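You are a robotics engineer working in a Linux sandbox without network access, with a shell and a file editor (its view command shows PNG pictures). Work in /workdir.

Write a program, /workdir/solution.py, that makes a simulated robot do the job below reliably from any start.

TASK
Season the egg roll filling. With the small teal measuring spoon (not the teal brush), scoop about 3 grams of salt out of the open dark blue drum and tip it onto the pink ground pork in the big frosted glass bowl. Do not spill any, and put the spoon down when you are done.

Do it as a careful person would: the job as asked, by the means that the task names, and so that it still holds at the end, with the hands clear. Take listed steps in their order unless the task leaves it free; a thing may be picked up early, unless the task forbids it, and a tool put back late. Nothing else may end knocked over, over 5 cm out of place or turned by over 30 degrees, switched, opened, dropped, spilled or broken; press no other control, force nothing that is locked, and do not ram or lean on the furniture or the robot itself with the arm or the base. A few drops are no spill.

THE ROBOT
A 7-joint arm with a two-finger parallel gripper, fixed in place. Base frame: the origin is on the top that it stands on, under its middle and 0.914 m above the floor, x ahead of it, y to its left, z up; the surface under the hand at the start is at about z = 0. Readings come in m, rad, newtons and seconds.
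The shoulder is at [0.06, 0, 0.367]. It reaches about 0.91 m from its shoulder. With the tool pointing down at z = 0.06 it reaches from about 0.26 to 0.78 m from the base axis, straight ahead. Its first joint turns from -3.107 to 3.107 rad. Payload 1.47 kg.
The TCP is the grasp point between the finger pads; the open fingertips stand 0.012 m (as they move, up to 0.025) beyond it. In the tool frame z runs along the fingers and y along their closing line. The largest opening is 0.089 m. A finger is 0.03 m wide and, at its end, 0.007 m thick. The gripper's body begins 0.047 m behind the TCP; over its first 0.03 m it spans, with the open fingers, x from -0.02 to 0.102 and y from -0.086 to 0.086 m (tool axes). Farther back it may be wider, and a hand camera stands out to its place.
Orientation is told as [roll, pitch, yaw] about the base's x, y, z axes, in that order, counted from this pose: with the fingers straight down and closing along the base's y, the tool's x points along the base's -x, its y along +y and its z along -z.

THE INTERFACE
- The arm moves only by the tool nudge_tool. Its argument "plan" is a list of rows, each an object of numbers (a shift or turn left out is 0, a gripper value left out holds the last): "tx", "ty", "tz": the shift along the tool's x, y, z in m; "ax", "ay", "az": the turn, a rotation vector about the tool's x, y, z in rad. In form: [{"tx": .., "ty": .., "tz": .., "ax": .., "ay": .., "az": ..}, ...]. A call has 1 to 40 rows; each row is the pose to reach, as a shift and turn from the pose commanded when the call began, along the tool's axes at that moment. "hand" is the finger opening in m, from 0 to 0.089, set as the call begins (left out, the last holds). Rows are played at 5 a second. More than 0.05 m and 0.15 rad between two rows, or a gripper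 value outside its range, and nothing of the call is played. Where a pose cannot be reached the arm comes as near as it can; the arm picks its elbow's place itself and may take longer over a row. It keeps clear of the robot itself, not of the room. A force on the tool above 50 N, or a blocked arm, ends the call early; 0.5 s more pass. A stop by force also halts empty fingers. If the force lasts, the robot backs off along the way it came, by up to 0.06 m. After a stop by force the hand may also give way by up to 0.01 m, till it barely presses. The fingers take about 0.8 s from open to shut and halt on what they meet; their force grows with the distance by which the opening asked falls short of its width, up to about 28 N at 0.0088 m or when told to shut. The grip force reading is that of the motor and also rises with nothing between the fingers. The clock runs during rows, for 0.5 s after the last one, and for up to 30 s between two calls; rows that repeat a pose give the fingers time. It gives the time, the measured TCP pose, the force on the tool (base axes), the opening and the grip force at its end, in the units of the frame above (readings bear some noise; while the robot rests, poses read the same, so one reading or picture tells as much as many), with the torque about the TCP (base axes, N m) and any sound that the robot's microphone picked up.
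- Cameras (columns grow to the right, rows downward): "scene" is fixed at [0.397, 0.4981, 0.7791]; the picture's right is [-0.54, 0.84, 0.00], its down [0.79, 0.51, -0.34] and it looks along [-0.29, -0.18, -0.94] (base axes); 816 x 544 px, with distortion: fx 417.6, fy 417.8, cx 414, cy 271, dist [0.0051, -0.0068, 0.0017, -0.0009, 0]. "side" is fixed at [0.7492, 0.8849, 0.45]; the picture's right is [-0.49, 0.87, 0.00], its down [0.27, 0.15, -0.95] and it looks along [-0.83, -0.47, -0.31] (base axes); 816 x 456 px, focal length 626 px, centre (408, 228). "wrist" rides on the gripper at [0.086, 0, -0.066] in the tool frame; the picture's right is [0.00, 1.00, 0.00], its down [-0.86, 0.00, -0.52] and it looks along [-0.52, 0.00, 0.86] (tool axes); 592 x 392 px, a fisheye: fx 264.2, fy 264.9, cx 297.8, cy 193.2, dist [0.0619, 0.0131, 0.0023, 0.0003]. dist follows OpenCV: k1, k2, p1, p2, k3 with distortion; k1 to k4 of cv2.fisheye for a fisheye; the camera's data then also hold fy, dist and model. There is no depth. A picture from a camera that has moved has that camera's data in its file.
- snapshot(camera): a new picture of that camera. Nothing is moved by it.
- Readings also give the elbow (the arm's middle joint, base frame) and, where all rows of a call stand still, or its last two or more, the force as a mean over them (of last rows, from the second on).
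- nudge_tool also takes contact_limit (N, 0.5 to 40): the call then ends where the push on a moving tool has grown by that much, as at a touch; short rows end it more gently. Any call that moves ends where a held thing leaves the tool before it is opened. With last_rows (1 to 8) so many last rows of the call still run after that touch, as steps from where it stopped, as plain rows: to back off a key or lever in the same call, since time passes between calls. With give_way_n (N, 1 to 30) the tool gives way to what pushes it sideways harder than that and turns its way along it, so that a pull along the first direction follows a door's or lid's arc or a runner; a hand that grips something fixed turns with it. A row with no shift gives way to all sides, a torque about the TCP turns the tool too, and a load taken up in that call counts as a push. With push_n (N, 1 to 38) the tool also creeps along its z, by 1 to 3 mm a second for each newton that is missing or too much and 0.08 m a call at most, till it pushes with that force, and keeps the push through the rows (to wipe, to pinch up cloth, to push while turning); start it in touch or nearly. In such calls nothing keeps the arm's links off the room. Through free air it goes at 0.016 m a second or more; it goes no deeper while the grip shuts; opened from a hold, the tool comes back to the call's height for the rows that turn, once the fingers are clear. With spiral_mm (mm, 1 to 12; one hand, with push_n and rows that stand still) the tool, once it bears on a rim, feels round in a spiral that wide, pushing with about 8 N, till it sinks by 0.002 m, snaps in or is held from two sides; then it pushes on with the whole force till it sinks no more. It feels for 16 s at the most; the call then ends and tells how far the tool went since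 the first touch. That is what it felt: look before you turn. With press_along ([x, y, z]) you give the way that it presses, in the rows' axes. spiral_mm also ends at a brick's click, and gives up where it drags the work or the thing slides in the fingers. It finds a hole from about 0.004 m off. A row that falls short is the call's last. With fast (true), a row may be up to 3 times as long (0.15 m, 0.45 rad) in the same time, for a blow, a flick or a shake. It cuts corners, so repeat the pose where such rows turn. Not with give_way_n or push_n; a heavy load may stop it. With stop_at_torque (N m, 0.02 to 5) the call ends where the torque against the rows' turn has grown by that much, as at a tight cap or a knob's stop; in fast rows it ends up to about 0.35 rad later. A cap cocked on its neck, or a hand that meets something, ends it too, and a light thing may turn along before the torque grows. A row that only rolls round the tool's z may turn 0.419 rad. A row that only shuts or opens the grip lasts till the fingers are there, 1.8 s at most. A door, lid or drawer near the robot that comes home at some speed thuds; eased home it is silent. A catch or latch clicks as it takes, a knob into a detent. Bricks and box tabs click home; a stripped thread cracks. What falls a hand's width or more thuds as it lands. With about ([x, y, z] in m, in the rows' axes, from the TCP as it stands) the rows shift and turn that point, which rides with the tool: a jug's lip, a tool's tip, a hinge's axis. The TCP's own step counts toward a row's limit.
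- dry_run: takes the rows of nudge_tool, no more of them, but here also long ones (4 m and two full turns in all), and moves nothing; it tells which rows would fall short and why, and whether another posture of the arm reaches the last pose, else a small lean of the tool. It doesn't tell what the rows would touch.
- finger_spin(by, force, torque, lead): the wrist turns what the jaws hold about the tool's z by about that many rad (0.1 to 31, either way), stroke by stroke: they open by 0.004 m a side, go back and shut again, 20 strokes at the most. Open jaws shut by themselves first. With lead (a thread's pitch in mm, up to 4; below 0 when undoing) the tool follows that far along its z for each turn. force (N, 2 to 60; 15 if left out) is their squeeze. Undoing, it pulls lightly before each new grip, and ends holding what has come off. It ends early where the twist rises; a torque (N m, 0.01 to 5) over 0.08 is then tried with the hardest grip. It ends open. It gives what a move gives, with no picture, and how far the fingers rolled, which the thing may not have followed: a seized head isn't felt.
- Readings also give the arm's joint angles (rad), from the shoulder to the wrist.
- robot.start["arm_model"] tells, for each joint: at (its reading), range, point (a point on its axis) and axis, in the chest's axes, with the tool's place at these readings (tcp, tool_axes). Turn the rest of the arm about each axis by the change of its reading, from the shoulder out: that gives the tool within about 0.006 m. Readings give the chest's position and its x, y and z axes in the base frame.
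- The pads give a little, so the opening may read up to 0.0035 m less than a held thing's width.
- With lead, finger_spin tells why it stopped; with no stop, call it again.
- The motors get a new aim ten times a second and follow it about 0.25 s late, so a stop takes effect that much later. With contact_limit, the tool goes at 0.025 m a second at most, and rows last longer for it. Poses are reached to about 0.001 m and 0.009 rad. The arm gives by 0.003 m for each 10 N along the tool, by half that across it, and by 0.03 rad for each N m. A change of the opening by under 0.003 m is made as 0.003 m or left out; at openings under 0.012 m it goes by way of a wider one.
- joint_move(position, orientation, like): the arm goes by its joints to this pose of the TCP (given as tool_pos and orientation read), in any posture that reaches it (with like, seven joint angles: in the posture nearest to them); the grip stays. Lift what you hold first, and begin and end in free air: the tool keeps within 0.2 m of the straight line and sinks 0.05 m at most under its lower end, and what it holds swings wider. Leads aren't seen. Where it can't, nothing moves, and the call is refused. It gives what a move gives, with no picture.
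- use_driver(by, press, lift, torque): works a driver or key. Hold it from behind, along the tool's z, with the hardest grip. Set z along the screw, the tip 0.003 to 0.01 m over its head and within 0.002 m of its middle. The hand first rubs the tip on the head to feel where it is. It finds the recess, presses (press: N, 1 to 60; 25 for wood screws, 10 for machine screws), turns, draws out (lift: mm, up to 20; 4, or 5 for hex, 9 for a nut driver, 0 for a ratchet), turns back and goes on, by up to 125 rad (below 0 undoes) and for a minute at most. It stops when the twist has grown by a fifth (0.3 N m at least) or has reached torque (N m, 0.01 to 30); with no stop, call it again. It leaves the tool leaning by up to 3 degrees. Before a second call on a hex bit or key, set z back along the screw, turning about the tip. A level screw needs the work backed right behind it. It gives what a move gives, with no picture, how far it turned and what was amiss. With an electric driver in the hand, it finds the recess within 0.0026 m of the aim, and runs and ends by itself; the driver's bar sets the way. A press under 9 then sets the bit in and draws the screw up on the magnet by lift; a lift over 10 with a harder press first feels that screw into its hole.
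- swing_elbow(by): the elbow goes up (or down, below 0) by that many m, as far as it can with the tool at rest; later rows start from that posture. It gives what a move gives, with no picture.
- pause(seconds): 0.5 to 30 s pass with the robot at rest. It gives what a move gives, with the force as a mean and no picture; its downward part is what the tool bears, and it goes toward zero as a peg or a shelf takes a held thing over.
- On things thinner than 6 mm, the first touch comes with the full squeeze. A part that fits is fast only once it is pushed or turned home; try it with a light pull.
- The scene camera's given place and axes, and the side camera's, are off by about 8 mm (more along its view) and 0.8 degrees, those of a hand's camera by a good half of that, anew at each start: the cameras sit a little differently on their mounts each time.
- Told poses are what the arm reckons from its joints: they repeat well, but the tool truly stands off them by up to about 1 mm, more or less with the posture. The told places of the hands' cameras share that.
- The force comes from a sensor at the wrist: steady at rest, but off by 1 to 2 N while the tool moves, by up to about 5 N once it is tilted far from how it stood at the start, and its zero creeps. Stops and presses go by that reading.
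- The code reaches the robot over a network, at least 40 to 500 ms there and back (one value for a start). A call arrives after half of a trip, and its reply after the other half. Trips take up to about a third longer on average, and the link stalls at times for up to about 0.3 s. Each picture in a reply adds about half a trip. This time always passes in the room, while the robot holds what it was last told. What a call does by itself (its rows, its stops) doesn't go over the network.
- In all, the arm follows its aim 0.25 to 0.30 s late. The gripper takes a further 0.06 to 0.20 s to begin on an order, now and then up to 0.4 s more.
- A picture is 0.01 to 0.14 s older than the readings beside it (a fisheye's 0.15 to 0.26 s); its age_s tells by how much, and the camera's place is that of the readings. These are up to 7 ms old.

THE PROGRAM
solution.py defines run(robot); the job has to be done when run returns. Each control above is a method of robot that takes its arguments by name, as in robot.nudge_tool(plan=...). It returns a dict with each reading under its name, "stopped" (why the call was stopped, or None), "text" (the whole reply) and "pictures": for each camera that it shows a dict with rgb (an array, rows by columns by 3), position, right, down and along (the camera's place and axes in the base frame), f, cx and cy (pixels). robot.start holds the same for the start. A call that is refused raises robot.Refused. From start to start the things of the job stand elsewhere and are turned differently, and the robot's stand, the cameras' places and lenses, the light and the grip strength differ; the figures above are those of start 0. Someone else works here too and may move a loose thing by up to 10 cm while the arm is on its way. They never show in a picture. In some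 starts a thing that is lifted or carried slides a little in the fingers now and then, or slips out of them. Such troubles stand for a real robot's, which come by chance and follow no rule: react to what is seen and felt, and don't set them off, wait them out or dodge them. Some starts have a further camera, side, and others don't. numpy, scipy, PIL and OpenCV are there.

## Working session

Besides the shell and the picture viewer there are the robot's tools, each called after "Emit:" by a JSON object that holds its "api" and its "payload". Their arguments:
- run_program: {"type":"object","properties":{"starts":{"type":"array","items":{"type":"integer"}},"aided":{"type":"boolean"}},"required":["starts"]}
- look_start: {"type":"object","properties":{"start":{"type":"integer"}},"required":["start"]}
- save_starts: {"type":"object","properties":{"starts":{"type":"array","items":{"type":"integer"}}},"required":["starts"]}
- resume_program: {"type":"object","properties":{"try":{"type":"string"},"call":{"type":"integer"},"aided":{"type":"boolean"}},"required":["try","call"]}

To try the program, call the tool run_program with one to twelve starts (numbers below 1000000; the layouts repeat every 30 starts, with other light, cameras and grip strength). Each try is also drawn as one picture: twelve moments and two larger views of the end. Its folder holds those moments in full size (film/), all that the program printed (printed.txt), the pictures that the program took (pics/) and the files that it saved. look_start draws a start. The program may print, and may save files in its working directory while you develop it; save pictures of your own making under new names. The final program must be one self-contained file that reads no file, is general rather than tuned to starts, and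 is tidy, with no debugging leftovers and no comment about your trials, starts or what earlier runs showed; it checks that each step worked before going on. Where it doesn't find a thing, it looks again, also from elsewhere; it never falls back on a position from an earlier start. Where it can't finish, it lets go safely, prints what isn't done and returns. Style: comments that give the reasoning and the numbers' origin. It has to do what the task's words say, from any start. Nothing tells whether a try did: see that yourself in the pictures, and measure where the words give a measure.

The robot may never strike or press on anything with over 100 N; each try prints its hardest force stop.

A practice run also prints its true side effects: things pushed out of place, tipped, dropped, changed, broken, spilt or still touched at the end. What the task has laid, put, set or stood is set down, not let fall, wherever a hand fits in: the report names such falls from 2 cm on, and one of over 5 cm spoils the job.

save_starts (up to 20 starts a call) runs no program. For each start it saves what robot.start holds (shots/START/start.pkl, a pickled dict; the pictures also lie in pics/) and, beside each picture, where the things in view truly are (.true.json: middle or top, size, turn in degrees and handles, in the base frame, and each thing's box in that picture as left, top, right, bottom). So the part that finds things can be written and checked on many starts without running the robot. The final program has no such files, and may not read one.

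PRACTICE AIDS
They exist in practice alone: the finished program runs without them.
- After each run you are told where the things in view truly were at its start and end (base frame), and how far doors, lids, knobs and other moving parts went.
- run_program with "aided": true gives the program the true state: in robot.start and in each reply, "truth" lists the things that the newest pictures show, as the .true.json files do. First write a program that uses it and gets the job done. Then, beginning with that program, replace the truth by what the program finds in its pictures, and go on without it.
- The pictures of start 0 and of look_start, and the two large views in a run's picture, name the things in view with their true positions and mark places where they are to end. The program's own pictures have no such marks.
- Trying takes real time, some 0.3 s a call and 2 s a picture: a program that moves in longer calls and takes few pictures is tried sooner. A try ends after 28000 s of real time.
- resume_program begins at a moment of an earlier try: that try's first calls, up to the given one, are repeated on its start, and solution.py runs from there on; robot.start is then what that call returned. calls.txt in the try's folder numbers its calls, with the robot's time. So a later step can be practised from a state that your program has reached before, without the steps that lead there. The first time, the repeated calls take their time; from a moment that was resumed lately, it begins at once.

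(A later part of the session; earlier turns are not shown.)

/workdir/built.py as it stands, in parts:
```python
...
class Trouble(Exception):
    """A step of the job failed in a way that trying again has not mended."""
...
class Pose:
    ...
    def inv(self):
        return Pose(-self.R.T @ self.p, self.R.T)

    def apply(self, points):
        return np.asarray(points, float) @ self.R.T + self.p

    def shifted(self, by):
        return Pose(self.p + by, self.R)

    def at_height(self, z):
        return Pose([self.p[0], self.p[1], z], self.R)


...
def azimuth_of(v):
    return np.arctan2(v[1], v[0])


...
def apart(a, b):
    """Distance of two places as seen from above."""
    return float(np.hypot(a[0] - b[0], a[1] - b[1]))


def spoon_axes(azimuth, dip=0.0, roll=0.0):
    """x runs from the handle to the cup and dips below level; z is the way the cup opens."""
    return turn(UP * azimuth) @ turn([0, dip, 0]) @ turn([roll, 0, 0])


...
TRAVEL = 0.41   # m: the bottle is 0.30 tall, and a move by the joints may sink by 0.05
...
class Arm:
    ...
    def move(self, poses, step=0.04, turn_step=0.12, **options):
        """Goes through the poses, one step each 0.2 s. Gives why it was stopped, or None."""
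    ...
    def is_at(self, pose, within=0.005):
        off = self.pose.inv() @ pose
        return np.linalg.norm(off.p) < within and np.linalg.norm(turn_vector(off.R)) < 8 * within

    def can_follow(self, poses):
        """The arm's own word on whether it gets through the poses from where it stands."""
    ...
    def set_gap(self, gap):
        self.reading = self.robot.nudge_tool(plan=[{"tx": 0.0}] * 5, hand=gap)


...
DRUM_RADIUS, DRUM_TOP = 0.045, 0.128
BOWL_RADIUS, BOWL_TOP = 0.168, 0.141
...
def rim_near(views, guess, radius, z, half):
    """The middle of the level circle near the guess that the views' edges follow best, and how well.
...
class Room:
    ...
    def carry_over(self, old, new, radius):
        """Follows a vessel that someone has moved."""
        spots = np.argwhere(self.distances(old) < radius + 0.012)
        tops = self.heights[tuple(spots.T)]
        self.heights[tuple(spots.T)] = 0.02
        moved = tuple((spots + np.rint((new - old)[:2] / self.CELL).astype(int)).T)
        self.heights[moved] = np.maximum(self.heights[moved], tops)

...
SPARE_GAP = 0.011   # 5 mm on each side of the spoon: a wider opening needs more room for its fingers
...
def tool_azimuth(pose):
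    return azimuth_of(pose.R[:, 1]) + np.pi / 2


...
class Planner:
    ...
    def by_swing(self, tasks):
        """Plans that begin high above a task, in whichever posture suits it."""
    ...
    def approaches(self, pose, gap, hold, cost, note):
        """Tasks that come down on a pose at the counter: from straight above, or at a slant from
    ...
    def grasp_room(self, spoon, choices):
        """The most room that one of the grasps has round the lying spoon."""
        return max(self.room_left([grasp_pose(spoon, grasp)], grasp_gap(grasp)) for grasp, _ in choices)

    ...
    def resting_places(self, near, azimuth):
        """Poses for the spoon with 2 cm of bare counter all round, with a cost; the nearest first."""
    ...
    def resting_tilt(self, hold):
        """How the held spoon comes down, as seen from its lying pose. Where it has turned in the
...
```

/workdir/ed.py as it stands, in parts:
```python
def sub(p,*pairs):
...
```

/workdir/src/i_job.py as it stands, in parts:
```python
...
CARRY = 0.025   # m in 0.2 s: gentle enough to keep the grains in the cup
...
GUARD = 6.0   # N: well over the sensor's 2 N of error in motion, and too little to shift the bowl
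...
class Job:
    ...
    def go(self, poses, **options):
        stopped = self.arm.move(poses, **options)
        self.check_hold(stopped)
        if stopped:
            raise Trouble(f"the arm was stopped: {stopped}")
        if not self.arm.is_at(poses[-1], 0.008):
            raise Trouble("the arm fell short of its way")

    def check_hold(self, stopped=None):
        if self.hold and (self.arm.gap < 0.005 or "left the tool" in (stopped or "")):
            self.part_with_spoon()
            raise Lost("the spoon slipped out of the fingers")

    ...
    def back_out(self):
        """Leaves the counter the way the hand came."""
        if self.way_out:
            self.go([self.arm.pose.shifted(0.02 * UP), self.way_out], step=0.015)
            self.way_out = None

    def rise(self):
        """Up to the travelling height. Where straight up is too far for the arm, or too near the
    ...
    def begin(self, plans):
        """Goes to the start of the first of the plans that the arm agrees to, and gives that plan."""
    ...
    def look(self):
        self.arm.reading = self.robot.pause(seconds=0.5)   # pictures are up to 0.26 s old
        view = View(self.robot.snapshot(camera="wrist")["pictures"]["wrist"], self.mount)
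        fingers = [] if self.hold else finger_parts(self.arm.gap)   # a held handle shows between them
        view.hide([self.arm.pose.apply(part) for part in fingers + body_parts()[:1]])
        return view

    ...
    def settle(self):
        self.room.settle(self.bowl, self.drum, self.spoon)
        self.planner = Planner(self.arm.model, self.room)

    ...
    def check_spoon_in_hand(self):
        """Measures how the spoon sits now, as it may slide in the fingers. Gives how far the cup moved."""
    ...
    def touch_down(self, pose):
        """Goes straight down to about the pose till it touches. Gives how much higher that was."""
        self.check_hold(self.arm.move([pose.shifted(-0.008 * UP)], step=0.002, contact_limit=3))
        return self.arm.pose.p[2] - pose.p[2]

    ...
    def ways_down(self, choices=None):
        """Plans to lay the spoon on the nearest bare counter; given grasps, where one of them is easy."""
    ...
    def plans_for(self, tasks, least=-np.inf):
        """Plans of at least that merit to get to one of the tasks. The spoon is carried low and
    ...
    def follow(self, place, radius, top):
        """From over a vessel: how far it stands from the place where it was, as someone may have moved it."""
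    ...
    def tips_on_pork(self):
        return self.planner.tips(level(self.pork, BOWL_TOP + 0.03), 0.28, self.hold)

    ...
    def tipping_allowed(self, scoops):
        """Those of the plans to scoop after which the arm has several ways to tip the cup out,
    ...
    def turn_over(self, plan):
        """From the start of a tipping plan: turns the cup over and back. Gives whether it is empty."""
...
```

```bash
cd /workdir && cat src/i_job.py; cat mk.py; cat x.py; cat tr.py
```

```text
# ------------------------------------------------------------------ the job

OPEN = 0.089
CARRY = 0.025   # m in 0.2 s: gentle enough to keep the grains in the cup
WANTED, EMPTY = 3.0, 0.35   # g; a glint in the empty cup can pass for one grain
GRAIN = 0.28   # g: 50 grains weigh 14 g on the kitchen scale
GUARD = 6.0   # N: well over the sensor's 2 N of error in motion, and too little to shift the bowl

# Grasps to work with. The camera faces the cup, so that it can count the salt, and the hand leans
# back over the handle, so that it needn't point upwards to tip the cup over.
WORK_LEANS = ((rad(45), 0.0), (rad(53), 0.05), (rad(60), 0.15), (rad(38), 0.25))
WORK_SPOTS = ((0.088, 0.0), (0.075, 0.15))   # far back, there is more handle to slide along
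# Any sound grasp, just to move the spoon. Only near the cup is it high enough for a rolled hand.
ANY_GRASPS = [(Grasp(back, rad(flip), rad(lean), rad(roll)), 0.02 * abs(roll) + 3 * abs(back - 0.05) + 0.002 * abs(lean))
              for back in (0.0, 0.03, 0.05, 0.07, 0.09) for flip in (0, 180) for lean in (-35, -20, 0, 20, 40, 55)
              for roll in ((0, -10, 10) if back < 0.06 else (0,))]
# For the tightest places: the cup is round, so the hand needn't stand square to the handle.
CUP_GRASPS = [(Grasp(0.0, rad(flip + askew), rad(lean), rad(roll)), 0.01 * abs(roll) + 0.002 * abs(askew))
              for flip in (0, 180) for askew in range(-45, 46, 15) for lean in range(-30, 51, 10)
              for roll in (-14, -7, 0, 7, 14)]


def rotated(plans, by):
    """The plans with the first few last, so that a new attempt isn't the same as one that failed."""
    by %= len(plans) or 1
    return plans[by:] + plans[:by]


class Lost(Trouble):
    """The spoon has left the fingers."""


class Job:
    def __init__(self, robot):
        self.robot, self.arm = robot, Arm(robot)
        self.mount = Pose(np.zeros(3), np.eye(3))
        self.stations = []
        self.room = self.planner = None
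        self.bowl = self.pork = self.drum = self.salt = None
        self.spoon = None     # its pose while it lies
        self.fallen = False   # whether it has slipped out since it was last held
        self.misses = []      # where it lay at the attempts to take it since then
        self.hold = None      # its pose in the tool frame while it is held
        self.way_out = None   # the pose in free air from which the hand came down to the counter
        self.choices = None   # the grasps that are fit for scooping
        self.view = None      # the latest picture of the spoon
        self.load = 0.0       # grams in the cup
        self.given = 0.0      # grams on the pork
        self.depth = 0.004    # of the next stroke; shallow at first, as salt is easier added than taken off

    # -- moving and looking

    def go(self, poses, **options):
        stopped = self.arm.move(poses, **options)
        self.check_hold(stopped)
        if stopped:
            raise Trouble(f"the arm was stopped: {stopped}")
        if not self.arm.is_at(poses[-1], 0.008):
            raise Trouble("the arm fell short of its way")

    def check_hold(self, stopped=None):
        if self.hold and (self.arm.gap < 0.005 or "left the tool" in (stopped or "")):
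            self.part_with_spoon()
            raise Lost("the spoon slipped out of the fingers")

    def part_with_spoon(self):
        held, self.hold, self.fallen = self.arm.pose @ self.hold, None, True
        self.spoon = lying(held.p, azimuth_of(held.R[:, 0]))

    def back_out(self):
        """Leaves the counter the way the hand came."""
        if self.way_out:
            self.go([self.arm.pose.shifted(0.02 * UP), self.way_out], step=0.015)
            self.way_out = None

    def rise(self):
        """Up to the travelling height. Where straight up is too far for the arm, or too near the
        post on its stand, it slants towards the free space in front of the robot."""
        self.back_out()
        for aside in (0.0, 0.06, 0.12):
            pose = self.arm.pose
            if pose.p[2] < TRAVEL - 0.01:
                front = heading(azimuth_of([0.45, 0] - pose.p[:2]))
                stopped = self.arm.move([pose.at_height(TRAVEL).shifted(aside * front)])
                self.check_hold(stopped)
        if self.arm.pose.p[2] < TRAVEL - 0.01:
            raise Trouble("the arm can't rise from where it is")

    def begin(self, plans):
        """Goes to the start of the first of the plans that the arm agrees to, and gives that plan."""
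        for plan in islice(plans, 10):
            if plan.lead is None:
                self.rise()
                there = self.arm.swing_to(plan.task.poses[0], plan.posture)
                self.check_hold(self.arm.reading["stopped"])
                if there and self.arm.can_follow(plan.task.poses):
                    self.go(plan.task.poses[1:2])
                    return plan._replace(task=plan.task._replace(poses=plan.task.poses[1:]))
            elif self.arm.can_follow(plan.lead + plan.task.poses):
                self.go(plan.lead + plan.task.poses[:1], step=CARRY, turn_step=0.1)
                return plan
        return None

    def look(self):
        self.arm.reading = self.robot.pause(seconds=0.5)   # pictures are up to 0.26 s old
        view = View(self.robot.snapshot(camera="wrist")["pictures"]["wrist"], self.mount)
        fingers = [] if self.hold else finger_parts(self.arm.gap)   # a held handle shows between them
        view.hide([self.arm.pose.apply(part) for part in fingers + body_parts()[:1]])
        return view

    # -- finding the things

    def station(self, target, swivel):
        """Three pictures from 0.47 m above the target, or from as near to that as is easy to reach."""
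        self.rise()
        if self.arm.gap < OPEN - 0.01:
            self.arm.set_gap(OPEN)
        model = self.arm.model
        bearing = min(azimuth_of(target - model.shoulder), rad(100))   # the stand's post is at 130 degrees
        eye = level(model.shoulder + np.clip(apart(target, model.shoulder), 0.36, 0.73) * heading(bearing), 0.47)
        facing = bearing + swivel
        # The camera looks 31 degrees back from the fingers; they would hide what lies further back.
        R = tool_axes(facing, rad(17) + np.arctan2((target - eye) @ heading(facing), 0.42))
        poses = [Pose(eye + 0.04 * heading(facing + a) - R @ CAMERA, R) for a in rad([0, 120, 240])]
        q, there = model.solve(np.vstack([self.arm.joints, model.seeds(eye)]), poses[0].p, R, 30, ease=0.3)
        if not there.any() or not self.arm.swing_to(poses[0], min(q[there], key=lambda a: np.abs(a[2::2]).sum())):
            return []
        views = [self.look()]
        for pose in poses[1:]:
            self.arm.move([pose])
            if not self.arm.is_at(pose, 0.03):
                return []
            views.append(self.look())
        return views

    def lookouts(self, first):
        """Places to look from: the first one, then others ever further round the robot."""
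        shoulder = self.arm.model.shoulder
        return [first] + [shoulder + reach * heading(azimuth_of(first - shoulder) + rad(swing))
                          for swing in (25, -25, 65, -65, 110, -110, 155, -155) for reach in (0.33, 0.7)]

    def survey(self):
        """Looks round till pork, drum and spoon are found, each in pictures from right above it.

        Four stations at least make a clean map. The hand faces another way at each of them,
        which lets align tell the camera's mount."""
        lookouts = self.lookouts(self.arm.pose.p if self.spoon is None else self.spoon.p)
        self.stations, visited, found = [], [], []
        while True:
            wanted = found + self.hunches() + (lookouts if len(found) < 3 or len(self.stations) < 4 else [])
            wanted = [place for place in wanted if all(apart(place, seen) > 0.15 for seen in visited)]
            if not wanted:
                break
            visited.append(wanted[0])
            if views := self.station(wanted[0], (-0.5, 0.5, 0.0)[len(self.stations) % 3]):
                self.stations.append(views)
                self.mount = align([view for views in self.stations[-5:] for view in views], self.mount, True)
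                found = self.find_things()
        if len(found) < 3:
            names = [name for name in ("pork", "drum", "spoon") if getattr(self, name) is None]
            raise Trouble("could not find the " + " or the ".join(names))
        self.salt = self.room.salt_level(self.drum)
        self.room.take_out(self.spoon)
        self.settle()

    def hunches(self):
        """Places where the map so far shows something like a vessel that is still missing."""
        if not self.stations:
            return []
        return ((self.room.bowl_guesses()[:3] if self.pork is None else [])
                + (self.room.drum_guesses()[:2] if self.drum is None else []))

    def find_spoon_again(self):
        """Looks for the spoon where it should lie, and then from higher up and from elsewhere."""
        self.back_out()
        self.arm.set_gap(PEEP_GAP)
        seen = self.sight_lying_spoon()
        for number, place in enumerate(self.lookouts(self.spoon.p)):
            if seen is None and (views := self.station(place, (0.0, 0.5, -0.5)[number % 3])):
                align(views, self.mount, False)
                seen = self.spoon_in(views)
        if seen is None:
            raise Trouble("could not find the spoon again")
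        self.spoon = seen
        if is_raised(seen):
            self.settle()
        self.arm.set_gap(PEEP_GAP)

    def spoon_in(self, views):
        vessels = [place for place in (self.bowl, self.drum) if self.fallen and place is not None]
        return next(filter(None, (find_spoon(views, vessel) for vessel in [None] + vessels)), None)

    def find_things(self):
        self.room = room = Room(self.stations, self.arm.model.shoulder)
        self.bowl = room.vessel(room.bowl_guesses(), BOWL_RADIUS, BOWL_TOP)
        self.drum = room.vessel(room.drum_guesses(), DRUM_RADIUS, DRUM_TOP)
        self.pork = None if self.bowl is None else pork_spot(room.nearest_views(self.bowl), self.bowl)
        near = self.spoon and self.spoon_in(room.nearest_views(self.spoon.p, 9))
        self.spoon = near or self.spoon_in(room.views[-9:])
        return [place for place in (self.pork, self.drum, self.spoon and self.spoon.p) if place is not None]

    def settle(self):
        self.room.settle(self.bowl, self.drum, self.spoon)
        self.planner = Planner(self.arm.model, self.room)

    def sight_spoon(self, guess, slack, pivot=None):
        """The spoon's pose near the guess in a new picture, or None if it isn't there."""
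        self.view = self.look()
        fits = []
        for slide in (0, -0.012, 0.012, -0.025, 0.025):
            fits.append(fit_spoon([self.view], guess.shifted(slide * guess.R[:, 0]), slack, pivot))
            if fits[-1][1][0] > 0.8:
                break
        pose, (share,) = max(fits, key=lambda fit: fit[1][0])
        return pose if share > 0.6 else None

    def sight_lying_spoon(self):
        return self.sight_spoon(self.spoon, LYING)

    def check_spoon_in_hand(self):
        """Measures how the spoon sits now, as it may slide in the fingers. Gives how far the cup moved."""
        self.check_hold()
        expected = self.arm.pose @ self.hold
        seen = self.sight_spoon(expected, HELD, self.arm.pose.apply(pad_corner(HELD_GAP)))
        self.check_hold()
        if seen is None:
            raise Trouble("the spoon isn't where it should be in the fingers")
        self.hold = self.arm.pose.inv() @ seen
        return np.linalg.norm(seen.p - expected.p)

    # -- taking the spoon and putting it down

    def work_grasps(self):
        """The grasps, with their costs, with which the arm can scoop in the drum."""
        choices, flat = [], lying(np.zeros(2), 0)
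        for (lean, lean_cost), (back, back_cost) in product(WORK_LEANS, WORK_SPOTS):
            grasp = Grasp(back, 0.0, lean, 0.0)
            hold = grasp_pose(flat, grasp).inv() @ flat
            plans = self.planner.by_swing(self.planner.scoops(self.drum, self.salt, hold))
            if plans:
                choices.append((grasp, lean_cost + back_cost + 0.4 - plans[0].merit))
        if not choices:
            raise Trouble("the drum is out of reach")
        least = min(cost for _, cost in choices)
        return [(grasp, cost - least) for grasp, cost in choices]

    def touch_down(self, pose):
        """Goes straight down to about the pose till it touches. Gives how much higher that was."""
        self.check_hold(self.arm.move([pose.shifted(-0.008 * UP)], step=0.002, contact_limit=3))
        return self.arm.pose.p[2] - pose.p[2]

    def pick(self, plan):
        """From the start of a grasping plan: takes the spoon. False if it has moved or is missed."""
        grasp, (self.way_out, hover, planned) = plan.task.note, plan.task.poses
        seen = self.sight_lying_spoon()
        self.arm.set_gap(grasp_gap(grasp))
        self.go([hover], contact_limit=GUARD)
        if grasp.lean > rad(-25):   # else the camera is under the hand and sees the spoon edge on
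            seen = self.sight_lying_spoon() or seen
        if seen is None or apart(grasp_pose(seen, grasp).p, planned.p) > 0.012:
            return False
        self.spoon, pose = seen, grasp_pose(seen, grasp)
        self.go([pose.shifted(0.025 * UP)])
        higher = self.touch_down(pose)
        if higher > 0.006:   # a finger stands on something
            return False
        higher *= not is_raised(seen)   # then the fingers may find nothing to touch
        self.go([pose.shifted((higher + 0.0018) * UP)])   # just off the counter: the tips advance as they shut
        self.arm.set_gap(0.0)
        if abs(self.arm.gap + SPARE_GAP - grasp_gap(grasp)) > 0.005:
            self.arm.set_gap(grasp_gap(grasp))
            return False
        self.hold = self.arm.pose.inv() @ self.spoon.shifted(higher * UP)
        self.fallen, self.misses = False, []
        self.back_out()
        return True

    def slide(self, plan):
        """From the start of a sliding plan: draws the spoon out, unless it has been moved meanwhile.

        The fingers press with 5 N all the way. Without that the round cup would roll out from under them."""
        entry, hover, pose, drawn, exit_pose = plan.task.poses
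        seen = self.sight_lying_spoon() or self.spoon   # a camera under the hand sees it edge on
        if apart(seen.p, self.spoon.p) > 0.01:
            return
        self.arm.set_gap(0.0)
        self.way_out = entry
        self.go([hover.shifted(seen.p - self.spoon.p)], contact_limit=GUARD)
        self.touch_down(pose.shifted(seen.p - self.spoon.p))
        inside = self.arm.pose
        self.arm.move([inside] * 6 + [drawn.at_height(inside.p[2])], step=0.004, contact_limit=2.5 * GUARD,
                      push_n=5, press_along=(-inside.R[2]).tolist())
        self.spoon = seen.shifted(level(self.arm.pose.p - inside.p, 0))
< truncated lines 296-305 >
...m(place, choices[:1]) > 0.012
                          and self.planner.by_swing(self.planner.grasps(place, choices[:2])))
                if not grasps or grasps[0].merit < 0.1:
                    continue
                cost = cost / 2 - grasps[0].merit
            tasks += self.planner.approaches(place @ tilt @ self.hold.inv(), gap, self.hold, cost, place)[:1]
            if len(tasks) == 30:
                yield from self.plans_for(tasks)[:6]
                tasks = []
        yield from self.plans_for(tasks)

    def put_down(self, choices=None):
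        gap = self.arm.gap + SPARE_GAP
        plan = (choices and self.begin(self.ways_down(choices))) or self.begin(self.ways_down())
        if plan is None:
            raise Trouble("found no place to put the spoon down")
        self.way_out, hover, pose = plan.task.poses
        self.go([hover], contact_limit=GUARD)
        self.touch_down(pose)
        self.spoon, self.hold = plan.task.note, None
        self.arm.set_gap(gap)
        self.back_out()

    def plans_for(self, tasks, least=-np.inf):
        """Plans of at least that merit to get to one of the tasks. The spoon is carried low and
        direct where the arm can, and never swung by the joints while there is salt in it."""
        plans = []
        if not (self.hold and self.load >= EMPTY):
            plans += self.planner.by_swing(tasks)
        if self.hold:
            plans += self.planner.by_transit(tasks, self.arm.pose, self.arm.joints, self.arm.gap, self.hold)
        return sorted((plan for plan in plans if plan.merit > least),
                      key=lambda plan: 0.25 * (plan.lead is None) - plan.merit)

    def take_spoon(self):
        """Gets the spoon into a working grasp, moving it first if it lies too tight for one."""
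        self.choices = self.choices or self.work_grasps()
        self.arm.set_gap(PEEP_GAP)
        for _ in range(10):
            skip = sum(apart(self.spoon.p, place) < 0.01 for place in self.misses) ** 2   # go another way next
            self.misses.append(self.spoon.p)
            tasks = [] if is_raised(self.spoon) else self.planner.grasps(self.spoon, self.choices)
            if plan := self.begin(self.plans_for(tasks, -0.15)[skip:]):
                if self.pick(plan):
                    self.weigh()
                    return
            else:
                self.make_room(skip)
            self.find_spoon_again()
        raise Trouble("could not get hold of the spoon")

    def make_room(self, skip):
        """Moves the spoon to a freer place: by any sound grasp, else by drawing it, else by a tight grasp."""
        grasps = rotated(self.plans_for(self.planner.grasps(self.spoon, ANY_GRASPS)), skip)
        plan = self.begin(plan for plan in grasps if plan.merit > -0.2)
        if plan is None:
            slides = self.plans_for(self.planner.slides(self.spoon, ANY_GRASPS[::3]))
            if plan := self.begin(rotated(slides, skip)):
                return self.slide(plan)
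            # Stereo makes things about 5 mm fatter than they are, which the last resort makes use of.
            tight = Planner(self.arm.model, self.room, daring=0.006).grasps(self.spoon, ANY_GRASPS + CUP_GRASPS)
            plan = self.begin(rotated(self.plans_for(tight), skip))
        if plan is None:
            raise Trouble("the hand can't get at the spoon")
        if self.pick(plan):
            if is_raised(self.spoon):
                self.spoon = self.spoon.at_height(CUP_DEPTH)
                self.rise()
                self.settle()
            self.put_down(self.choices)

    def renew_grasp(self):
        """Lays the spoon down and takes it anew if it has slid far in the fingers. Gives whether it did.

        The handle tapers towards the cup, so each slide brings the cup nearer, by up to 15 mm, and
        from 25 mm on the spoon is hardly held. A spoon may also drop as it is lifted, which would
        spill what is in it, so the salt goes back into the drum first."""
        if -self.hold.inv().apply(pad_corner(HELD_GAP))[0] > 0.06:
            return False
        self.return_salt()
        self.put_down(self.choices)
        self.find_spoon_again()
        self.take_spoon()
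        return True

    # -- the salt

    def weigh(self):
        """Grams of salt in the level cup, as counted in a new picture."""
        self.check_spoon_in_hand()
        self.load = GRAIN * count_grains(self.view, self.arm.pose @ self.hold)
        return self.load

    def follow(self, place, radius, top):
        """From over a vessel: how far it stands from the place where it was, as someone may have moved it."""
        for _ in range(3):
            self.check_spoon_in_hand()
            seen, fit = rim_near([self.view], place, radius, top, 0.11)
            if fit > 0.3 or apart(seen, place) < 0.006:   # from low down, little of the rim is in sight
                return seen - place
            self.go([self.arm.pose.shifted(0.07 * UP)], step=CARRY)
        raise Trouble("the drum or the bowl is no longer where it was")

    def tips_on_pork(self):
        return self.planner.tips(level(self.pork, BOWL_TOP + 0.03), 0.28, self.hold)

    def tips_in_drum(self):
        return self.planner.tips(level(self.drum, DRUM_TOP + 0.027), 0.2, self.hold)

    def tipping_allowed(self, scoops):
        """Those of the plans to scoop after which the arm has several ways to tip the cup out,
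        both on the pork and back into the drum: its posture can't be changed once there is salt."""
        tips = self.tips_on_pork(), self.tips_in_drum()
        for plan in scoops[:24]:
            if all(len(self.planner.by_transit(tasks, plan.task.poses[-1], plan.end, HELD_GAP, self.hold)) >= 3
                   for tasks in tips):
                yield plan

    def go_to_drum(self):
        """Brings the spoon over the drum. Gives the azimuth and dip of the strokes."""
        for _ in range(3):
            scoops = self.plans_for(self.planner.scoops(self.drum, self.salt, self.hold))
            plan = self.begin(self.tipping_allowed(scoops))
            if plan is None:
                break
            shift = self.follow(self.drum, DRUM_RADIUS, DRUM_TOP)
            self.room.carry_over(self.drum, self.drum + shift, DRUM_RADIUS)
            self.drum = self.drum + shift
            if np.linalg.norm(shift) < 0.008:
                return plan.task.note
            self.settle()
        raise Trouble("found no way to scoop")

    def turn_over(self, plan):
        """From the start of a tipping plan: turns the cup over and back. Gives whether it is empty."""
        poses = plan.task.poses
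        for shake in (0.0, 0.006, 0.012):
            stopped = self.arm.move(poses[1:] + [poses[-1].shifted(z * shake * UP) for z in (1, 0, 1, 0, 0)],
                                    step=0.018, turn_step=0.13)
            self.check_hold(stopped)
            reached = np.argmin([np.linalg.norm(turn_vector(pose.R.T @ self.arm.pose.R)) for pose in poses])
            self.go(poses[:max(reached, 1)][::-1], step=0.025, turn_step=0.13)
            if self.weigh() < EMPTY:
                return True
            if reached < len(poses) - 1:
                break
        return False

    def empty_cup(self, tips, check=None):
        """Tips the salt out by one of the plans that tips makes; if some stays, by another."""
        failed = 0
        for _ in range(5):
            plan = self.begin(rotated(self.plans_for(tips()), 2 * failed))
            if plan is None:
                break
            if (check is None or check(plan)) and self.arm.can_follow(plan.task.poses):
                if self.turn_over(plan):
                    return
                failed += 1
        raise Trouble("found no way to tip the salt out")

    def return_salt(self):
        if self.load >= EMPTY:
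            self.empty_cup(self.tips_in_drum)

    def measure_out(self):
        """Strokes through the salt, each time a little deeper, till the cup holds the amount.

        What is in the cup stays there in a stroke. Once the cup bites, 1 mm more adds about 1 g."""
        stroke, over, idle = None, 1.5 * GRAIN, 0
        for _ in range(40):
            if self.load > WANTED + over:
                stroke, over = None, min(over + 0.25 * GRAIN, 2 * GRAIN)
                self.depth -= 0.0005 * (self.load - WANTED)
                self.return_salt()
            if self.load > WANTED - 1.2 * GRAIN:
                return
            if self.renew_grasp() or stroke is None:
                stroke = self.go_to_drum()
            before, self.load = self.load, WANTED   # it counts as full till it is weighed
            self.go([spoon @ self.hold.inv() for spoon in scoop_path(self.drum, self.salt, *stroke, self.depth)],
                    step=0.005, turn_step=0.08, contact_limit=2 * GUARD)
            missing = WANTED - self.weigh()
            print(f"stroke {self.depth:.4f} {self.load:.2f}", end="; ")
            if missing > 0:
                idle = idle + 1 if self.load < before + GRAIN else 0
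                self.depth = min(self.depth + max(0.0006 * (missing - 0.4), 0.0002) + 0.0003 * idle, DEEPEST)
        raise Trouble("could not measure out the salt")

    def sprinkle(self):
        """Carries the level spoon over the pork and empties it there."""
        looked = False

        def over_pork(plan):
            nonlocal looked
            if not looked:
                looked = True
                shift = self.follow(self.bowl, BOWL_RADIUS, BOWL_TOP)
                print("bowl", (self.arm.pose @ self.hold).p.round(3), round(GRAIN * count_grains(self.view, self.arm.pose @ self.hold), 2), end="; ")
                if np.linalg.norm(shift) > 0.012:
                    self.room.carry_over(self.bowl, self.bowl + shift, BOWL_RADIUS)
                    self.bowl, self.pork = self.bowl + shift, self.pork + shift
                    self.settle()
                    return False
            if not self.arm.is_at(plan.task.poses[0]):
                return False
            self.given = self.given or self.load
            return True

        self.empty_cup(self.tips_on_pork, over_pork)

    # -- the whole

    def work(self):
        """The job from where it stands, with the spoon lying at a known place."""
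        self.take_spoon()
        if not self.given:
            self.measure_out()
        if self.load >= EMPTY:
            self.sprinkle()
        self.put_down()
        self.find_spoon_again()

    def let_go(self):
        """After a mishap: salt back into the drum, the spoon onto the counter, the hand clear."""
        with suppress(Trouble):
            self.back_out()
        with suppress(Trouble):
            if self.hold and not self.given:
                self.return_salt()
        with suppress(Trouble):
            if self.hold:
                self.put_down()
        if self.hold:   # no way was found: lower it onto whatever is below
            self.arm.move([self.arm.pose.at_height(0.0)], step=0.005, contact_limit=3)
            self.part_with_spoon()
            self.arm.set_gap(self.arm.gap + SPARE_GAP)
        self.way_out = None
        with suppress(Trouble):
            self.rise()

    def season(self):
        """Does the job, and takes it up again after mishaps. Gives whether it got to the end.

        A lost spoon is looked for. After other trouble the map is in doubt, so it is made anew."""
        take_stock, surveys = self.survey, 0
        for _ in range(16):
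            try:
                take_stock()
                self.work()
                self.rise()
                return True
            except Lost as lost:
                print(f"Mishap: {lost}.")
                take_stock = self.find_spoon_again
            except Trouble as trouble:
                print(f"Mishap: {trouble}.")
                take_stock, surveys = self.survey, surveys + 1
                if surveys == 4:
                    break
                self.let_go()
        self.let_go()
        return False


def run(robot):
    job = Job(robot)
    if job.season():
        print(f"About {job.given:.1f} g of salt are on the pork, and the spoon is put down.")
    elif job.given:
        print("Not done: the salt is tipped on the pork, but the spoon isn't known to be put down properly.")
    else:
        print("Not done: no salt has been put on the pork.")
import sys,glob
S=''.join(open(f).read() for f in sorted(glob.glob('/workdir/src/[a-z]_*.py')))
for f in sys.argv[1:]: S+='\n\n'+open(f).read()
compile(S,'s','exec');open('/workdir/solution.py','w').write(S)
_sv=Job.survey
def sv(s):
    _sv(s)
    if hasattr(s,'inj'): return
    s.inj=1;r=s.room;k=int(abs(s.robot.start['tool_pos'][0])*1e4)%2
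    d=0.09*heading(azimuth_of(s.drum-s.bowl)+(0.6 if k else -1.2));r.carry_over(s.drum,s.drum+d,DRUM_RADIUS);s.drum=s.drum+d
    d=0.08*heading(azimuth_of(s.bowl)+(0.3 if k else -0.9));r.carry_over(s.bowl,s.bowl+d,BOWL_RADIUS);s.bowl=s.bowl+d;s.pork=s.pork+d
    s.spoon=s.spoon.shifted(np.array([-0.03,-0.05,0]))
    print('INJ',k,s.drum.round(3),s.bowl.round(3),s.spoon.p.round(3));s.settle()
Job.survey=sv
def trace(cls,name):
    f=getattr(cls,name)
    def g(self,*a,**k):
        try: r=f(self,*a,**k)
        except Trouble as e:
            if not isinstance(e,Lost): print(f"{self.arm.reading['t']:.0f} {name}!",end='; ')
            raise
        x=r
        if isinstance(r,Plan):
            n=r.task.note
            if isinstance(n,tuple) and isinstance(n[1],Pose): n=[n[0],*n[1].p[:2]]
            x=f"{r.merit:.2f} {'sw' if r.lead is None else 'tr'} {'' if n is None else np.round(n.p[:2] if isinstance(n,Pose) else n,2).tolist()}".replace(', ',',')
        elif name=='find_spoon_again': x=np.round(self.spoon.p[:2],3).tolist()
        elif isinstance(r,(float,np.ndarray)): x=round(float(np.linalg.norm(r) if name=='follow' else r)*1000)
        if (r is False and name=='renew_grasp') or (name=='check_spoon_in_hand' and r<0.004) or (name=='follow' and x<4) or (name=='touch_down' and abs(x)<2): return r
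        print(f"{self.arm.reading['t']:.0f} {name[:5]} {'' if x is None else x}",end='; ')
        return r
    setattr(cls,name,g)
for n in ('survey','begin','pick','slide','put_down','touch_down','check_spoon_in_hand','follow','turn_over','renew_grasp','find_spoon_again'): trace(Job,n)
_run=run
class Spy:
    def __init__(s,r): s.r=r
    def __getattr__(s,n):
        f=getattr(s.r,n)
        if n not in ('nudge_tool','joint_move'): return f
        def g(**k):
            r=f(**k)
            if r['stopped'] and k.get('contact_limit')!=3 or 'short by' in r['text'] or '50 N' in r['text']:
                print(f"[{r['t']:.0f} {n} z{r['tool_pos'][2]:.3f} {str(r['stopped'])[:50]} {r['text'][r['text'].find('short by')-45:][:80] if 'short by' in r['text'] else ''}]",end=' ')
            return r
        return g
def run(robot): _run(Spy(robot))
```

```bash
cd /workdir && sed -n 280,315p src/i_job.py; cat ed.py; cat dev.py; cat cups.py; cat runs/042_start129/printed.txt; echo; cat runs/042_start114/printed.txt
```

```text
    def slide(self, plan):
        """From the start of a sliding plan: draws the spoon out, unless it has been moved meanwhile.

        The fingers press with 5 N all the way. Without that the round cup would roll out from under them."""
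        entry, hover, pose, drawn, exit_pose = plan.task.poses
        seen = self.sight_lying_spoon() or self.spoon   # a camera under the hand sees it edge on
        if apart(seen.p, self.spoon.p) > 0.01:
            return
        self.arm.set_gap(0.0)
        self.way_out = entry
        self.go([hover.shifted(seen.p - self.spoon.p)], contact_limit=GUARD)
        self.touch_down(pose.shifted(seen.p - self.spoon.p))
        inside = self.arm.pose
        self.arm.move([inside] * 6 + [drawn.at_height(inside.p[2])], step=0.004, contact_limit=2.5 * GUARD,
                      push_n=5, press_along=(-inside.R[2]).tolist())
        self.spoon = seen.shifted(level(self.arm.pose.p - inside.p, 0))
        if apart(self.arm.pose.p, drawn.p) < apart(self.arm.pose.p, pose.p):
            self.way_out = exit_pose

    def ways_down(self, choices=None):
        """Plans to lay the spoon on the nearest bare counter; given grasps, where one of them is easy."""
        gap, tilt = self.arm.gap + SPARE_GAP, self.planner.resting_tilt(self.hold)
        held, tasks = self.arm.pose @ self.hold, []
        for cost, place in self.planner.resting_places(held.apply([-0.05, 0, 0]), azimuth_of(held.R[:, 0])):
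            if choices:
                grasps = (self.planner.grasp_room(place, choices[:1]) > 0.012
                          and self.planner.by_swing(self.planner.grasps(place, choices[:2])))
                if not grasps or grasps[0].merit < 0.1:
                    continue
                cost = cost / 2 - grasps[0].merit
            tasks += self.planner.approaches(place @ tilt @ self.hold.inv(), gap, self.hold, cost, place)[:1]
            if len(tasks) == 30:
                yield from self.plans_for(tasks)[:6]
                tasks = []
        yield from self.plans_for(tasks)

def sub(p,*pairs):
    s=open(p).read()
    for a,b in pairs:
        if isinstance(a,tuple): i=s.index(a[0]);j=s.index(a[1],i) if a[1] else len(s);s=s[:i]+b+s[j:]
        else:
            assert a in s,a
            s=s.replace(a,b)
    open(p,'w').write(s)
import glob,json,os,pickle,sys,time,cv2,numpy as np
from mont import mont
np.set_printoptions(precision=4,suppress=True,linewidth=160)
SRC=''.join(open(f).read() for f in sorted(glob.glob('/workdir/src/[a-z]_*.py')))
open('/workdir/built.py','w').write(SRC)
from built import *
def load(f):
    d=json.load(open(f[:-4]+'.json'));d['rgb']=cv2.imread(f)[...,::-1].copy();return d
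def start_of(s): return pickle.load(open(f'/workdir/shots/{s%30}/start.pkl','rb'))
def truth_of(s):
    th={}
    for f in glob.glob(f'/workdir/shots/{s%30}/pics/*.true.json'):
        for t in json.load(open(f))['things']: th[t['name']]=t
    return th
def seat_of(s):
    st=start_of(s)
    class R: start=st
    return Arm(R).pose.inv()@View(st['pictures']['wrist']).told
def wrist_views(run,gap=0.089):
    s=int(run.split('start')[-1]);seat=seat_of(s);out=[]
    for f in sorted(glob.glob(run+'/pics/*_wrist.png')):
        v=View(load(f));v.tool=v.told@seat.inv();v.name=os.path.basename(f)[:3]
        v.hide([v.tool.apply(p) for p in finger_parts(gap)+body_parts()[:1]]);out.append(v)
    return s,out
class Fake:
    def __init__(s,st): s.start=st
def replay(run,n=None,first=0):
    """job with the survey of a run rebuilt from its pictures"""
    f=f'/workdir/v/J{os.path.basename(run)}_{first}.pkl'
    s=int(run.split('start')[-1]);job=Job(Fake(start_of(s)))
    if os.path.exists(f): job.stations,job.mount=pickle.load(open(f,'rb'))
    else:
        calls=[l.split() for l in open(run+'/calls.txt')];names=[c[-1] for c in calls];pat='joint_move pause snapshot nudge_tool pause snapshot nudge_tool pause snapshot'.split()
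        at=[i for i in range(first,len(names)) if names[i:i+9]==pat]
        at=[a for k,a in enumerate(at) if a-at[0]<=13*k][:n]
        V=wrist_views(run)[1][1:]
        for a in at:
            job.stations.append([V[names[:a+j].count('snapshot')] for j in (2,5,8)])
        job.mount=align([v for st in job.stations for v in st],job.mount,True)
        pickle.dump((job.stations,job.mount),open(f,'wb'))
    job.spoon=find_spoon([v for st in job.stations[:3] for v in st]);job.find_things();job.salt=job.room.salt_level(job.drum);job.room.take_out(job.spoon);job.settle();return job
def hmap(z):
    im=cv2.applyColorMap(np.clip(np.maximum(z+0.005,0)**0.6*600,0,255).astype(np.uint8),cv2.COLORMAP_TURBO);im[z==-1]=0;return im
def brief(pl,n=2): return [(round(float(p.merit),2),round(float(p.task.cost),2),np.round(p.task.note,2).tolist() if isinstance(p.task.note,tuple) else None) for p in pl[:n]]
"""cups.py RUN... : rectified close-ups of the held cup, with reading"""
from dev import *
def cups(run,first=0):
    f=f'v/C{os.path.basename(run)}.pkl'
    if os.path.exists(f): return pickle.load(open(f,'rb'))
    s,V=wrist_views(run,0.015);out=[]
    resumed=not os.path.exists(run+"/pics/000_wrist.png")
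    try: mount=Pose([0,0,0],np.eye(3)) if resumed else replay(run,4).mount
    except Exception: mount=pickle.load(open(f'v/J{os.path.basename(run)}_0.pkl','rb'))[1]
    sp=Pose([0,0,CUP_DEPTH],spoon_axes(0,REST_DIP));hold=None
    H=[grasp_pose(sp,Grasp(b,0,rad(l),0)).inv()@sp for l in (45,60,30) for b in (.075,.055,.04)]
    for k,v in enumerate(V):
        if k<12 and not resumed: continue
        v.pose=v.told@mount;best=(None,[0])
        if (teal(v)[1][250:330,280:320]>.3).mean()<.3: continue
        for h in ([hold] if hold else [])+H:
            r=fit_spoon([v],v.tool@h,np.array([.01,.003,.004,.03,.08,.03]))
            if r[1][0]>best[1][0]: best=r
            if best[1][0]>.85: break
        if best[1][0]>.6:
            hold=v.tool.inv()@best[0];out.append((k,v,best[0]))
    pickle.dump(out,open(f,'wb'));return out
def crop(v,p,n=150): return v.sample(p.apply(plane_grid([0,0],.0195,.039/n,0)))[0][::-1,::-1,::-1].copy()
if __name__=='__main__':
    ims=[];L=[]
    for r in sys.argv[1:]:
        for run in sorted(glob.glob('runs/'+r+'*')):
            for k,v,p in cups(run):
                ims.append(crop(v,p,140));L.append(f"{run.split('start')[1]}:{k} {count_grains(v,p):.1f}")
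    mont(ims,'v/a.png',10,1,L)
67 surve ; INJ 1 [0.352 0.448 0.   ] [0.003 0.753 0.   ] [0.08  0.405 0.015]
91 begin ; 91 begin ; 102 begin 0.36 sw [0.1,0.43]; 103 slide ; 109 find_ [0.106, 0.456]; 124 begin -0.07 sw [0.08,0.0,0.66,0.0]; 140 touch -5; 145 pick True; 155 begin 0.37 tr [6.02,0.96]; 156 follo 111; 164 begin 0.40 tr [6.02,0.96]; 166 follo 46; 173 begin 0.34 tr [6.02,0.96]; 174 follo 19; Mishap: found no way to scoop.
182 begin 0.20 tr [0.39,0.61]; [186 nudge_tool z0.097 stopped in row 3: the force on the tool changed by ] 186 put_down!; 258 surve ; 276 begin ; 283 begin 0.43 sw [0.05,0.0,0.0,0.0]; 305 pick True; 313 begin 0.80 tr [0.33,0.64]; 327 put_d ; 333 find_ [0.33, 0.637]; 341 begin 0.38 sw [0.09,0.0,0.79,0.0]; 363 pick True; 370 begin 0.38 tr [2.62,0.96]; stroke 0.0040 3.04; 390 begin 0.32 tr ; bowl [0.066 0.626 0.18 ] 3.24; 410 turn_ True; 414 begin -0.07 tr [-0.0,0.48]; 429 put_d ; 435 find_ [-0.001, 0.483]; About 3.0 g of salt are on the pork, and the spoon is put down.

67 surve ; INJ 1 [0.527 0.107 0.   ] [0.488 0.571 0.   ] [0.201 0.297 0.015]
91 begin ; 91 begin ; 99 begin 0.36 sw [0.22,0.32]; 113 touch -6; 116 slide ; 125 find_ [0.231, 0.345]; 135 begin 0.29 sw [0.09,0.0,0.79,0.0]; 145 pick False; 154 find_ [0.23, 0.346]; 160 begin 0.00 sw [0.09,0.0,1.05,0.0]; 176 touch -2; 182 pick True; 199 begin 0.39 sw [4.71,0.96]; 200 check 4; 200 follo 90; 208 begin 0.38 tr [5.24,0.96]; [218 nudge_tool z0.161 stopped in row 38: the force on the tool changed b ] Mishap: the arm was stopped: stopped in row 38: the force on the tool changed by as much as was asked; the commanded pose now lies on the row's line, as far along as the tool got.
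222 begin 0.32 tr ; 237 turn_ True; 250 begin -0.47 tr [0.71,0.21]; [255 nudge_tool z0.068 stopped in row 3: the force on the tool changed by ] 255 put_down!; 324 surve ; 342 begin ; 350 begin 0.43 sw [0.05,3.14,0.0,0.0]; 372 pick True; 390 begin 0.58 sw [0.6,0.16]; 403 put_d ; 409 find_ [0.599, 0.161]; 419 begin 0.38 sw [0.09,0.0,0.79,0.0]; 440 pick True; 449 begin 0.37 tr [1.83,0.96]; stroke 0.0040 2.54; stroke 0.0042 3.08; 482 begin 0.32 tr ; bowl [0.454 0.431 0.179] 3.48; 500 turn_ True; 508 begin -0.11 tr [0.42,0.29]; 517 touch -2; 522 put_d ; 527 find_ [0.418, 0.291]; [530 nudge_tool z0.386 None arm can: row 7 (row 7: the arm is stretched; short by 0.025 m and 0.0 rad)
joint] About 3.1 g of salt are on the pork, and the spoon is put down.
```

```bash
cd /workdir && for f in runs/03[0-9]_*/printed.txt runs/04[01]_*/printed.txt; do grep -o "follo [0-9]*" $f; done | sort | uniq -c; echo; for f in runs/03[0-9]_*/printed.txt runs/04[01]_*/printed.txt; do grep -oE "touch -?[0-9]+; [0-9]+ put_d" $f | awk '{print $2}'; done | sort | uniq -c; echo;  for f in runs/03[0-9]_*/printed.txt runs/04[01]_*/printed.txt; do grep -oE "touch -?[0-9]+; [0-9]+ pick" $f | awk '{print $2}'; done | sort | uniq -c
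```

```text
      2 follo 4
      1 follo 5

      1 2;
      2 3;
      1 4;
      2 5;
      1 8;
      1 9;

      1 -8;
      7 11;
      4 12;
      1 21;
      8 22;
      3 23;
      1 24;
      1 2;
      4 3;
```

```bash
cd /workdir && cp -r src src_bak7 && python - <<'E'
from ed import sub
sub('src/i_job.py',
(('    def ways_down(self, choices=None):','    def plans_for('),'''    def ways_down(self, blocked, choices=None):
        """Plans to lay the spoon on the nearest bare counter; given grasps, where one of them is easy."""
        gap, tilt = self.arm.gap + SPARE_GAP, self.planner.resting_tilt(self.hold)
        held, tasks = self.arm.pose @ self.hold, []
        for cost, place in self.planner.resting_places(held.apply([-0.05, 0, 0]), azimuth_of(held.R[:, 0])):
            if any(apart(place.p, spot) < 0.12 for spot in blocked):
                continue
            if choices:
                grasps = (self.planner.grasp_room(place, choices[:1]) > 0.012
                          and self.planner.by_swing(self.planner.grasps(place, choices[:2])))
                if not grasps or grasps[0].merit < 0.1:
                    continue
                cost = cost / 2 - grasps[0].merit
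            tasks += self.planner.approaches(place @ tilt @ self.hold.inv(), gap, self.hold, cost, place)[:1]
            if len(tasks) == 30:
                yield from self.plans_for(tasks)[:6]
                tasks = []
        yield from self.plans_for(tasks)

    def put_down(self, choices=None):
        """Lays the spoon on the counter. A touch well above it is something else, so it tries elsewhere."""
        gap, blocked = self.arm.gap + SPARE_GAP, []
        while len(blocked) < 4:
            plan = (choices and self.begin(self.ways_down(blocked, choices))) or self.begin(self.ways_down(blocked))
            if plan is None:
                break
            self.way_out, hover, pose = plan.task.poses
            self.check_hold(self.arm.move([hover], contact_limit=GUARD))
            if self.arm.is_at(hover) and self.touch_down(pose) < 0.015:
                self.spoon, self.hold = plan.task.note, None
                self.arm.set_gap(gap)
                return self.back_out()
            blocked.append(plan.task.note.p)
            self.back_out()
        raise Trouble("found no place to put the spoon down")

'''),
(('    def follow(self','    def tips_on_pork('),'''    def follow(self, place, radius, top):
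        """From over a vessel: how far it stands from the place where it was, as someone may have moved it.

        From low down little of the rim is in sight, which is enough to confirm its place only. A new
        place is measured from high up and further back, where the hand doesn't hide it."""
        self.check_spoon_in_hand()
        seen, fit = rim_near([self.view], place, radius, top, 0.11)
        if apart(seen, place) < 0.007:
            return seen - place
        self.rise()
        high, views = self.arm.pose, [self.look()]
        for aside in ((-0.08, 0.04, 0), (-0.08, -0.04, 0)):
            pose = high.shifted(spoon_axes(tool_azimuth(high)) @ aside)
            if self.arm.can_follow([pose]):
                self.go([pose], step=CARRY)
                views.append(self.look())
        seen, fit = rim_near(views, place, radius, top, 0.11)
        if fit < 0.35:
            raise Trouble("the drum or the bowl is no longer where it was")
        return seen - place

'''),
('''            shift = self.follow(self.drum, DRUM_RADIUS, DRUM_TOP)
            self.room.carry_over(self.drum, self.drum + shift, DRUM_RADIUS)
            self.drum = self.drum + shift
            if np.linalg.norm(shift) < 0.008:
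                return plan.task.note
''','''            shift = self.follow(self.drum, DRUM_RADIUS, DRUM_TOP)
            self.room.carry_over(self.drum, self.drum + shift, DRUM_RADIUS)
            self.drum = self.drum + shift
            if self.arm.is_at(plan.task.poses[0]):
                return plan.task.note
'''),
('''stopped = self.arm.move([pose.at_height(TRAVEL).shifted(aside * front)])
                self.check_hold(stopped)
''','''self.check_hold(self.arm.move([pose.at_height(TRAVEL).shifted(aside * front)], step=CARRY))
'''),
('''                if np.linalg.norm(shift) > 0.012:
                    self.room.carry_over(self.bowl, self.bowl + shift, BOWL_RADIUS)
                    self.bowl, self.pork = self.bowl + shift, self.pork + shift
                    self.settle()
                    return False
''','''                if np.linalg.norm(shift) > 0.007:
                    self.room.carry_over(self.bowl, self.bowl + shift, BOWL_RADIUS)
                    self.bowl, self.pork = self.bowl + shift, self.pork + shift
                    self.settle()
'''))
E
sed -n '/def sprinkle/,/# -- the whole/p' src/i_job.py
```

```text
    def sprinkle(self):
        """Carries the level spoon over the pork and empties it there."""
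        looked = False

        def over_pork(plan):
            nonlocal looked
            if not looked:
                looked = True
                shift = self.follow(self.bowl, BOWL_RADIUS, BOWL_TOP)
                print("bowl", (self.arm.pose @ self.hold).p.round(3), round(GRAIN * count_grains(self.view, self.arm.pose @ self.hold), 2), end="; ")
                if np.linalg.norm(shift) > 0.007:
                    self.room.carry_over(self.bowl, self.bowl + shift, BOWL_RADIUS)
                    self.bowl, self.pork = self.bowl + shift, self.pork + shift
                    self.settle()
            if not self.arm.is_at(plan.task.poses[0]):
                return False
            self.given = self.given or self.load
            return True

        self.empty_cup(self.tips_on_pork, over_pork)

    # -- the whole
```

```bash
cd /workdir && python - <<'E'
from ed import sub
sub('src/i_job.py',
(('    def go_to_drum(self','    def turn_over('),'''    def begin_scoop(self):
        scoops = self.plans_for(self.planner.scoops(self.drum, self.salt, self.hold))
        plan = self.begin(self.tipping_allowed(scoops))
        if plan is None:
            raise Trouble("found no way to scoop")
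        return plan

    def go_to_drum(self):
        """Brings the spoon over the drum, wherever that stands now. Gives the azimuth and dip of the strokes."""
        plan = self.begin_scoop()
        shift = self.follow(self.drum, DRUM_RADIUS, DRUM_TOP)
        self.room.carry_over(self.drum, self.drum + shift, DRUM_RADIUS)
        self.drum = self.drum + shift
        if not self.arm.is_at(plan.task.poses[0]):   # it has gone up to look for the drum
            self.settle()
            plan = self.begin_scoop()
        return plan.task.note

'''))
E
python mk.py tr.py x.py
```

```text
(no output)
```

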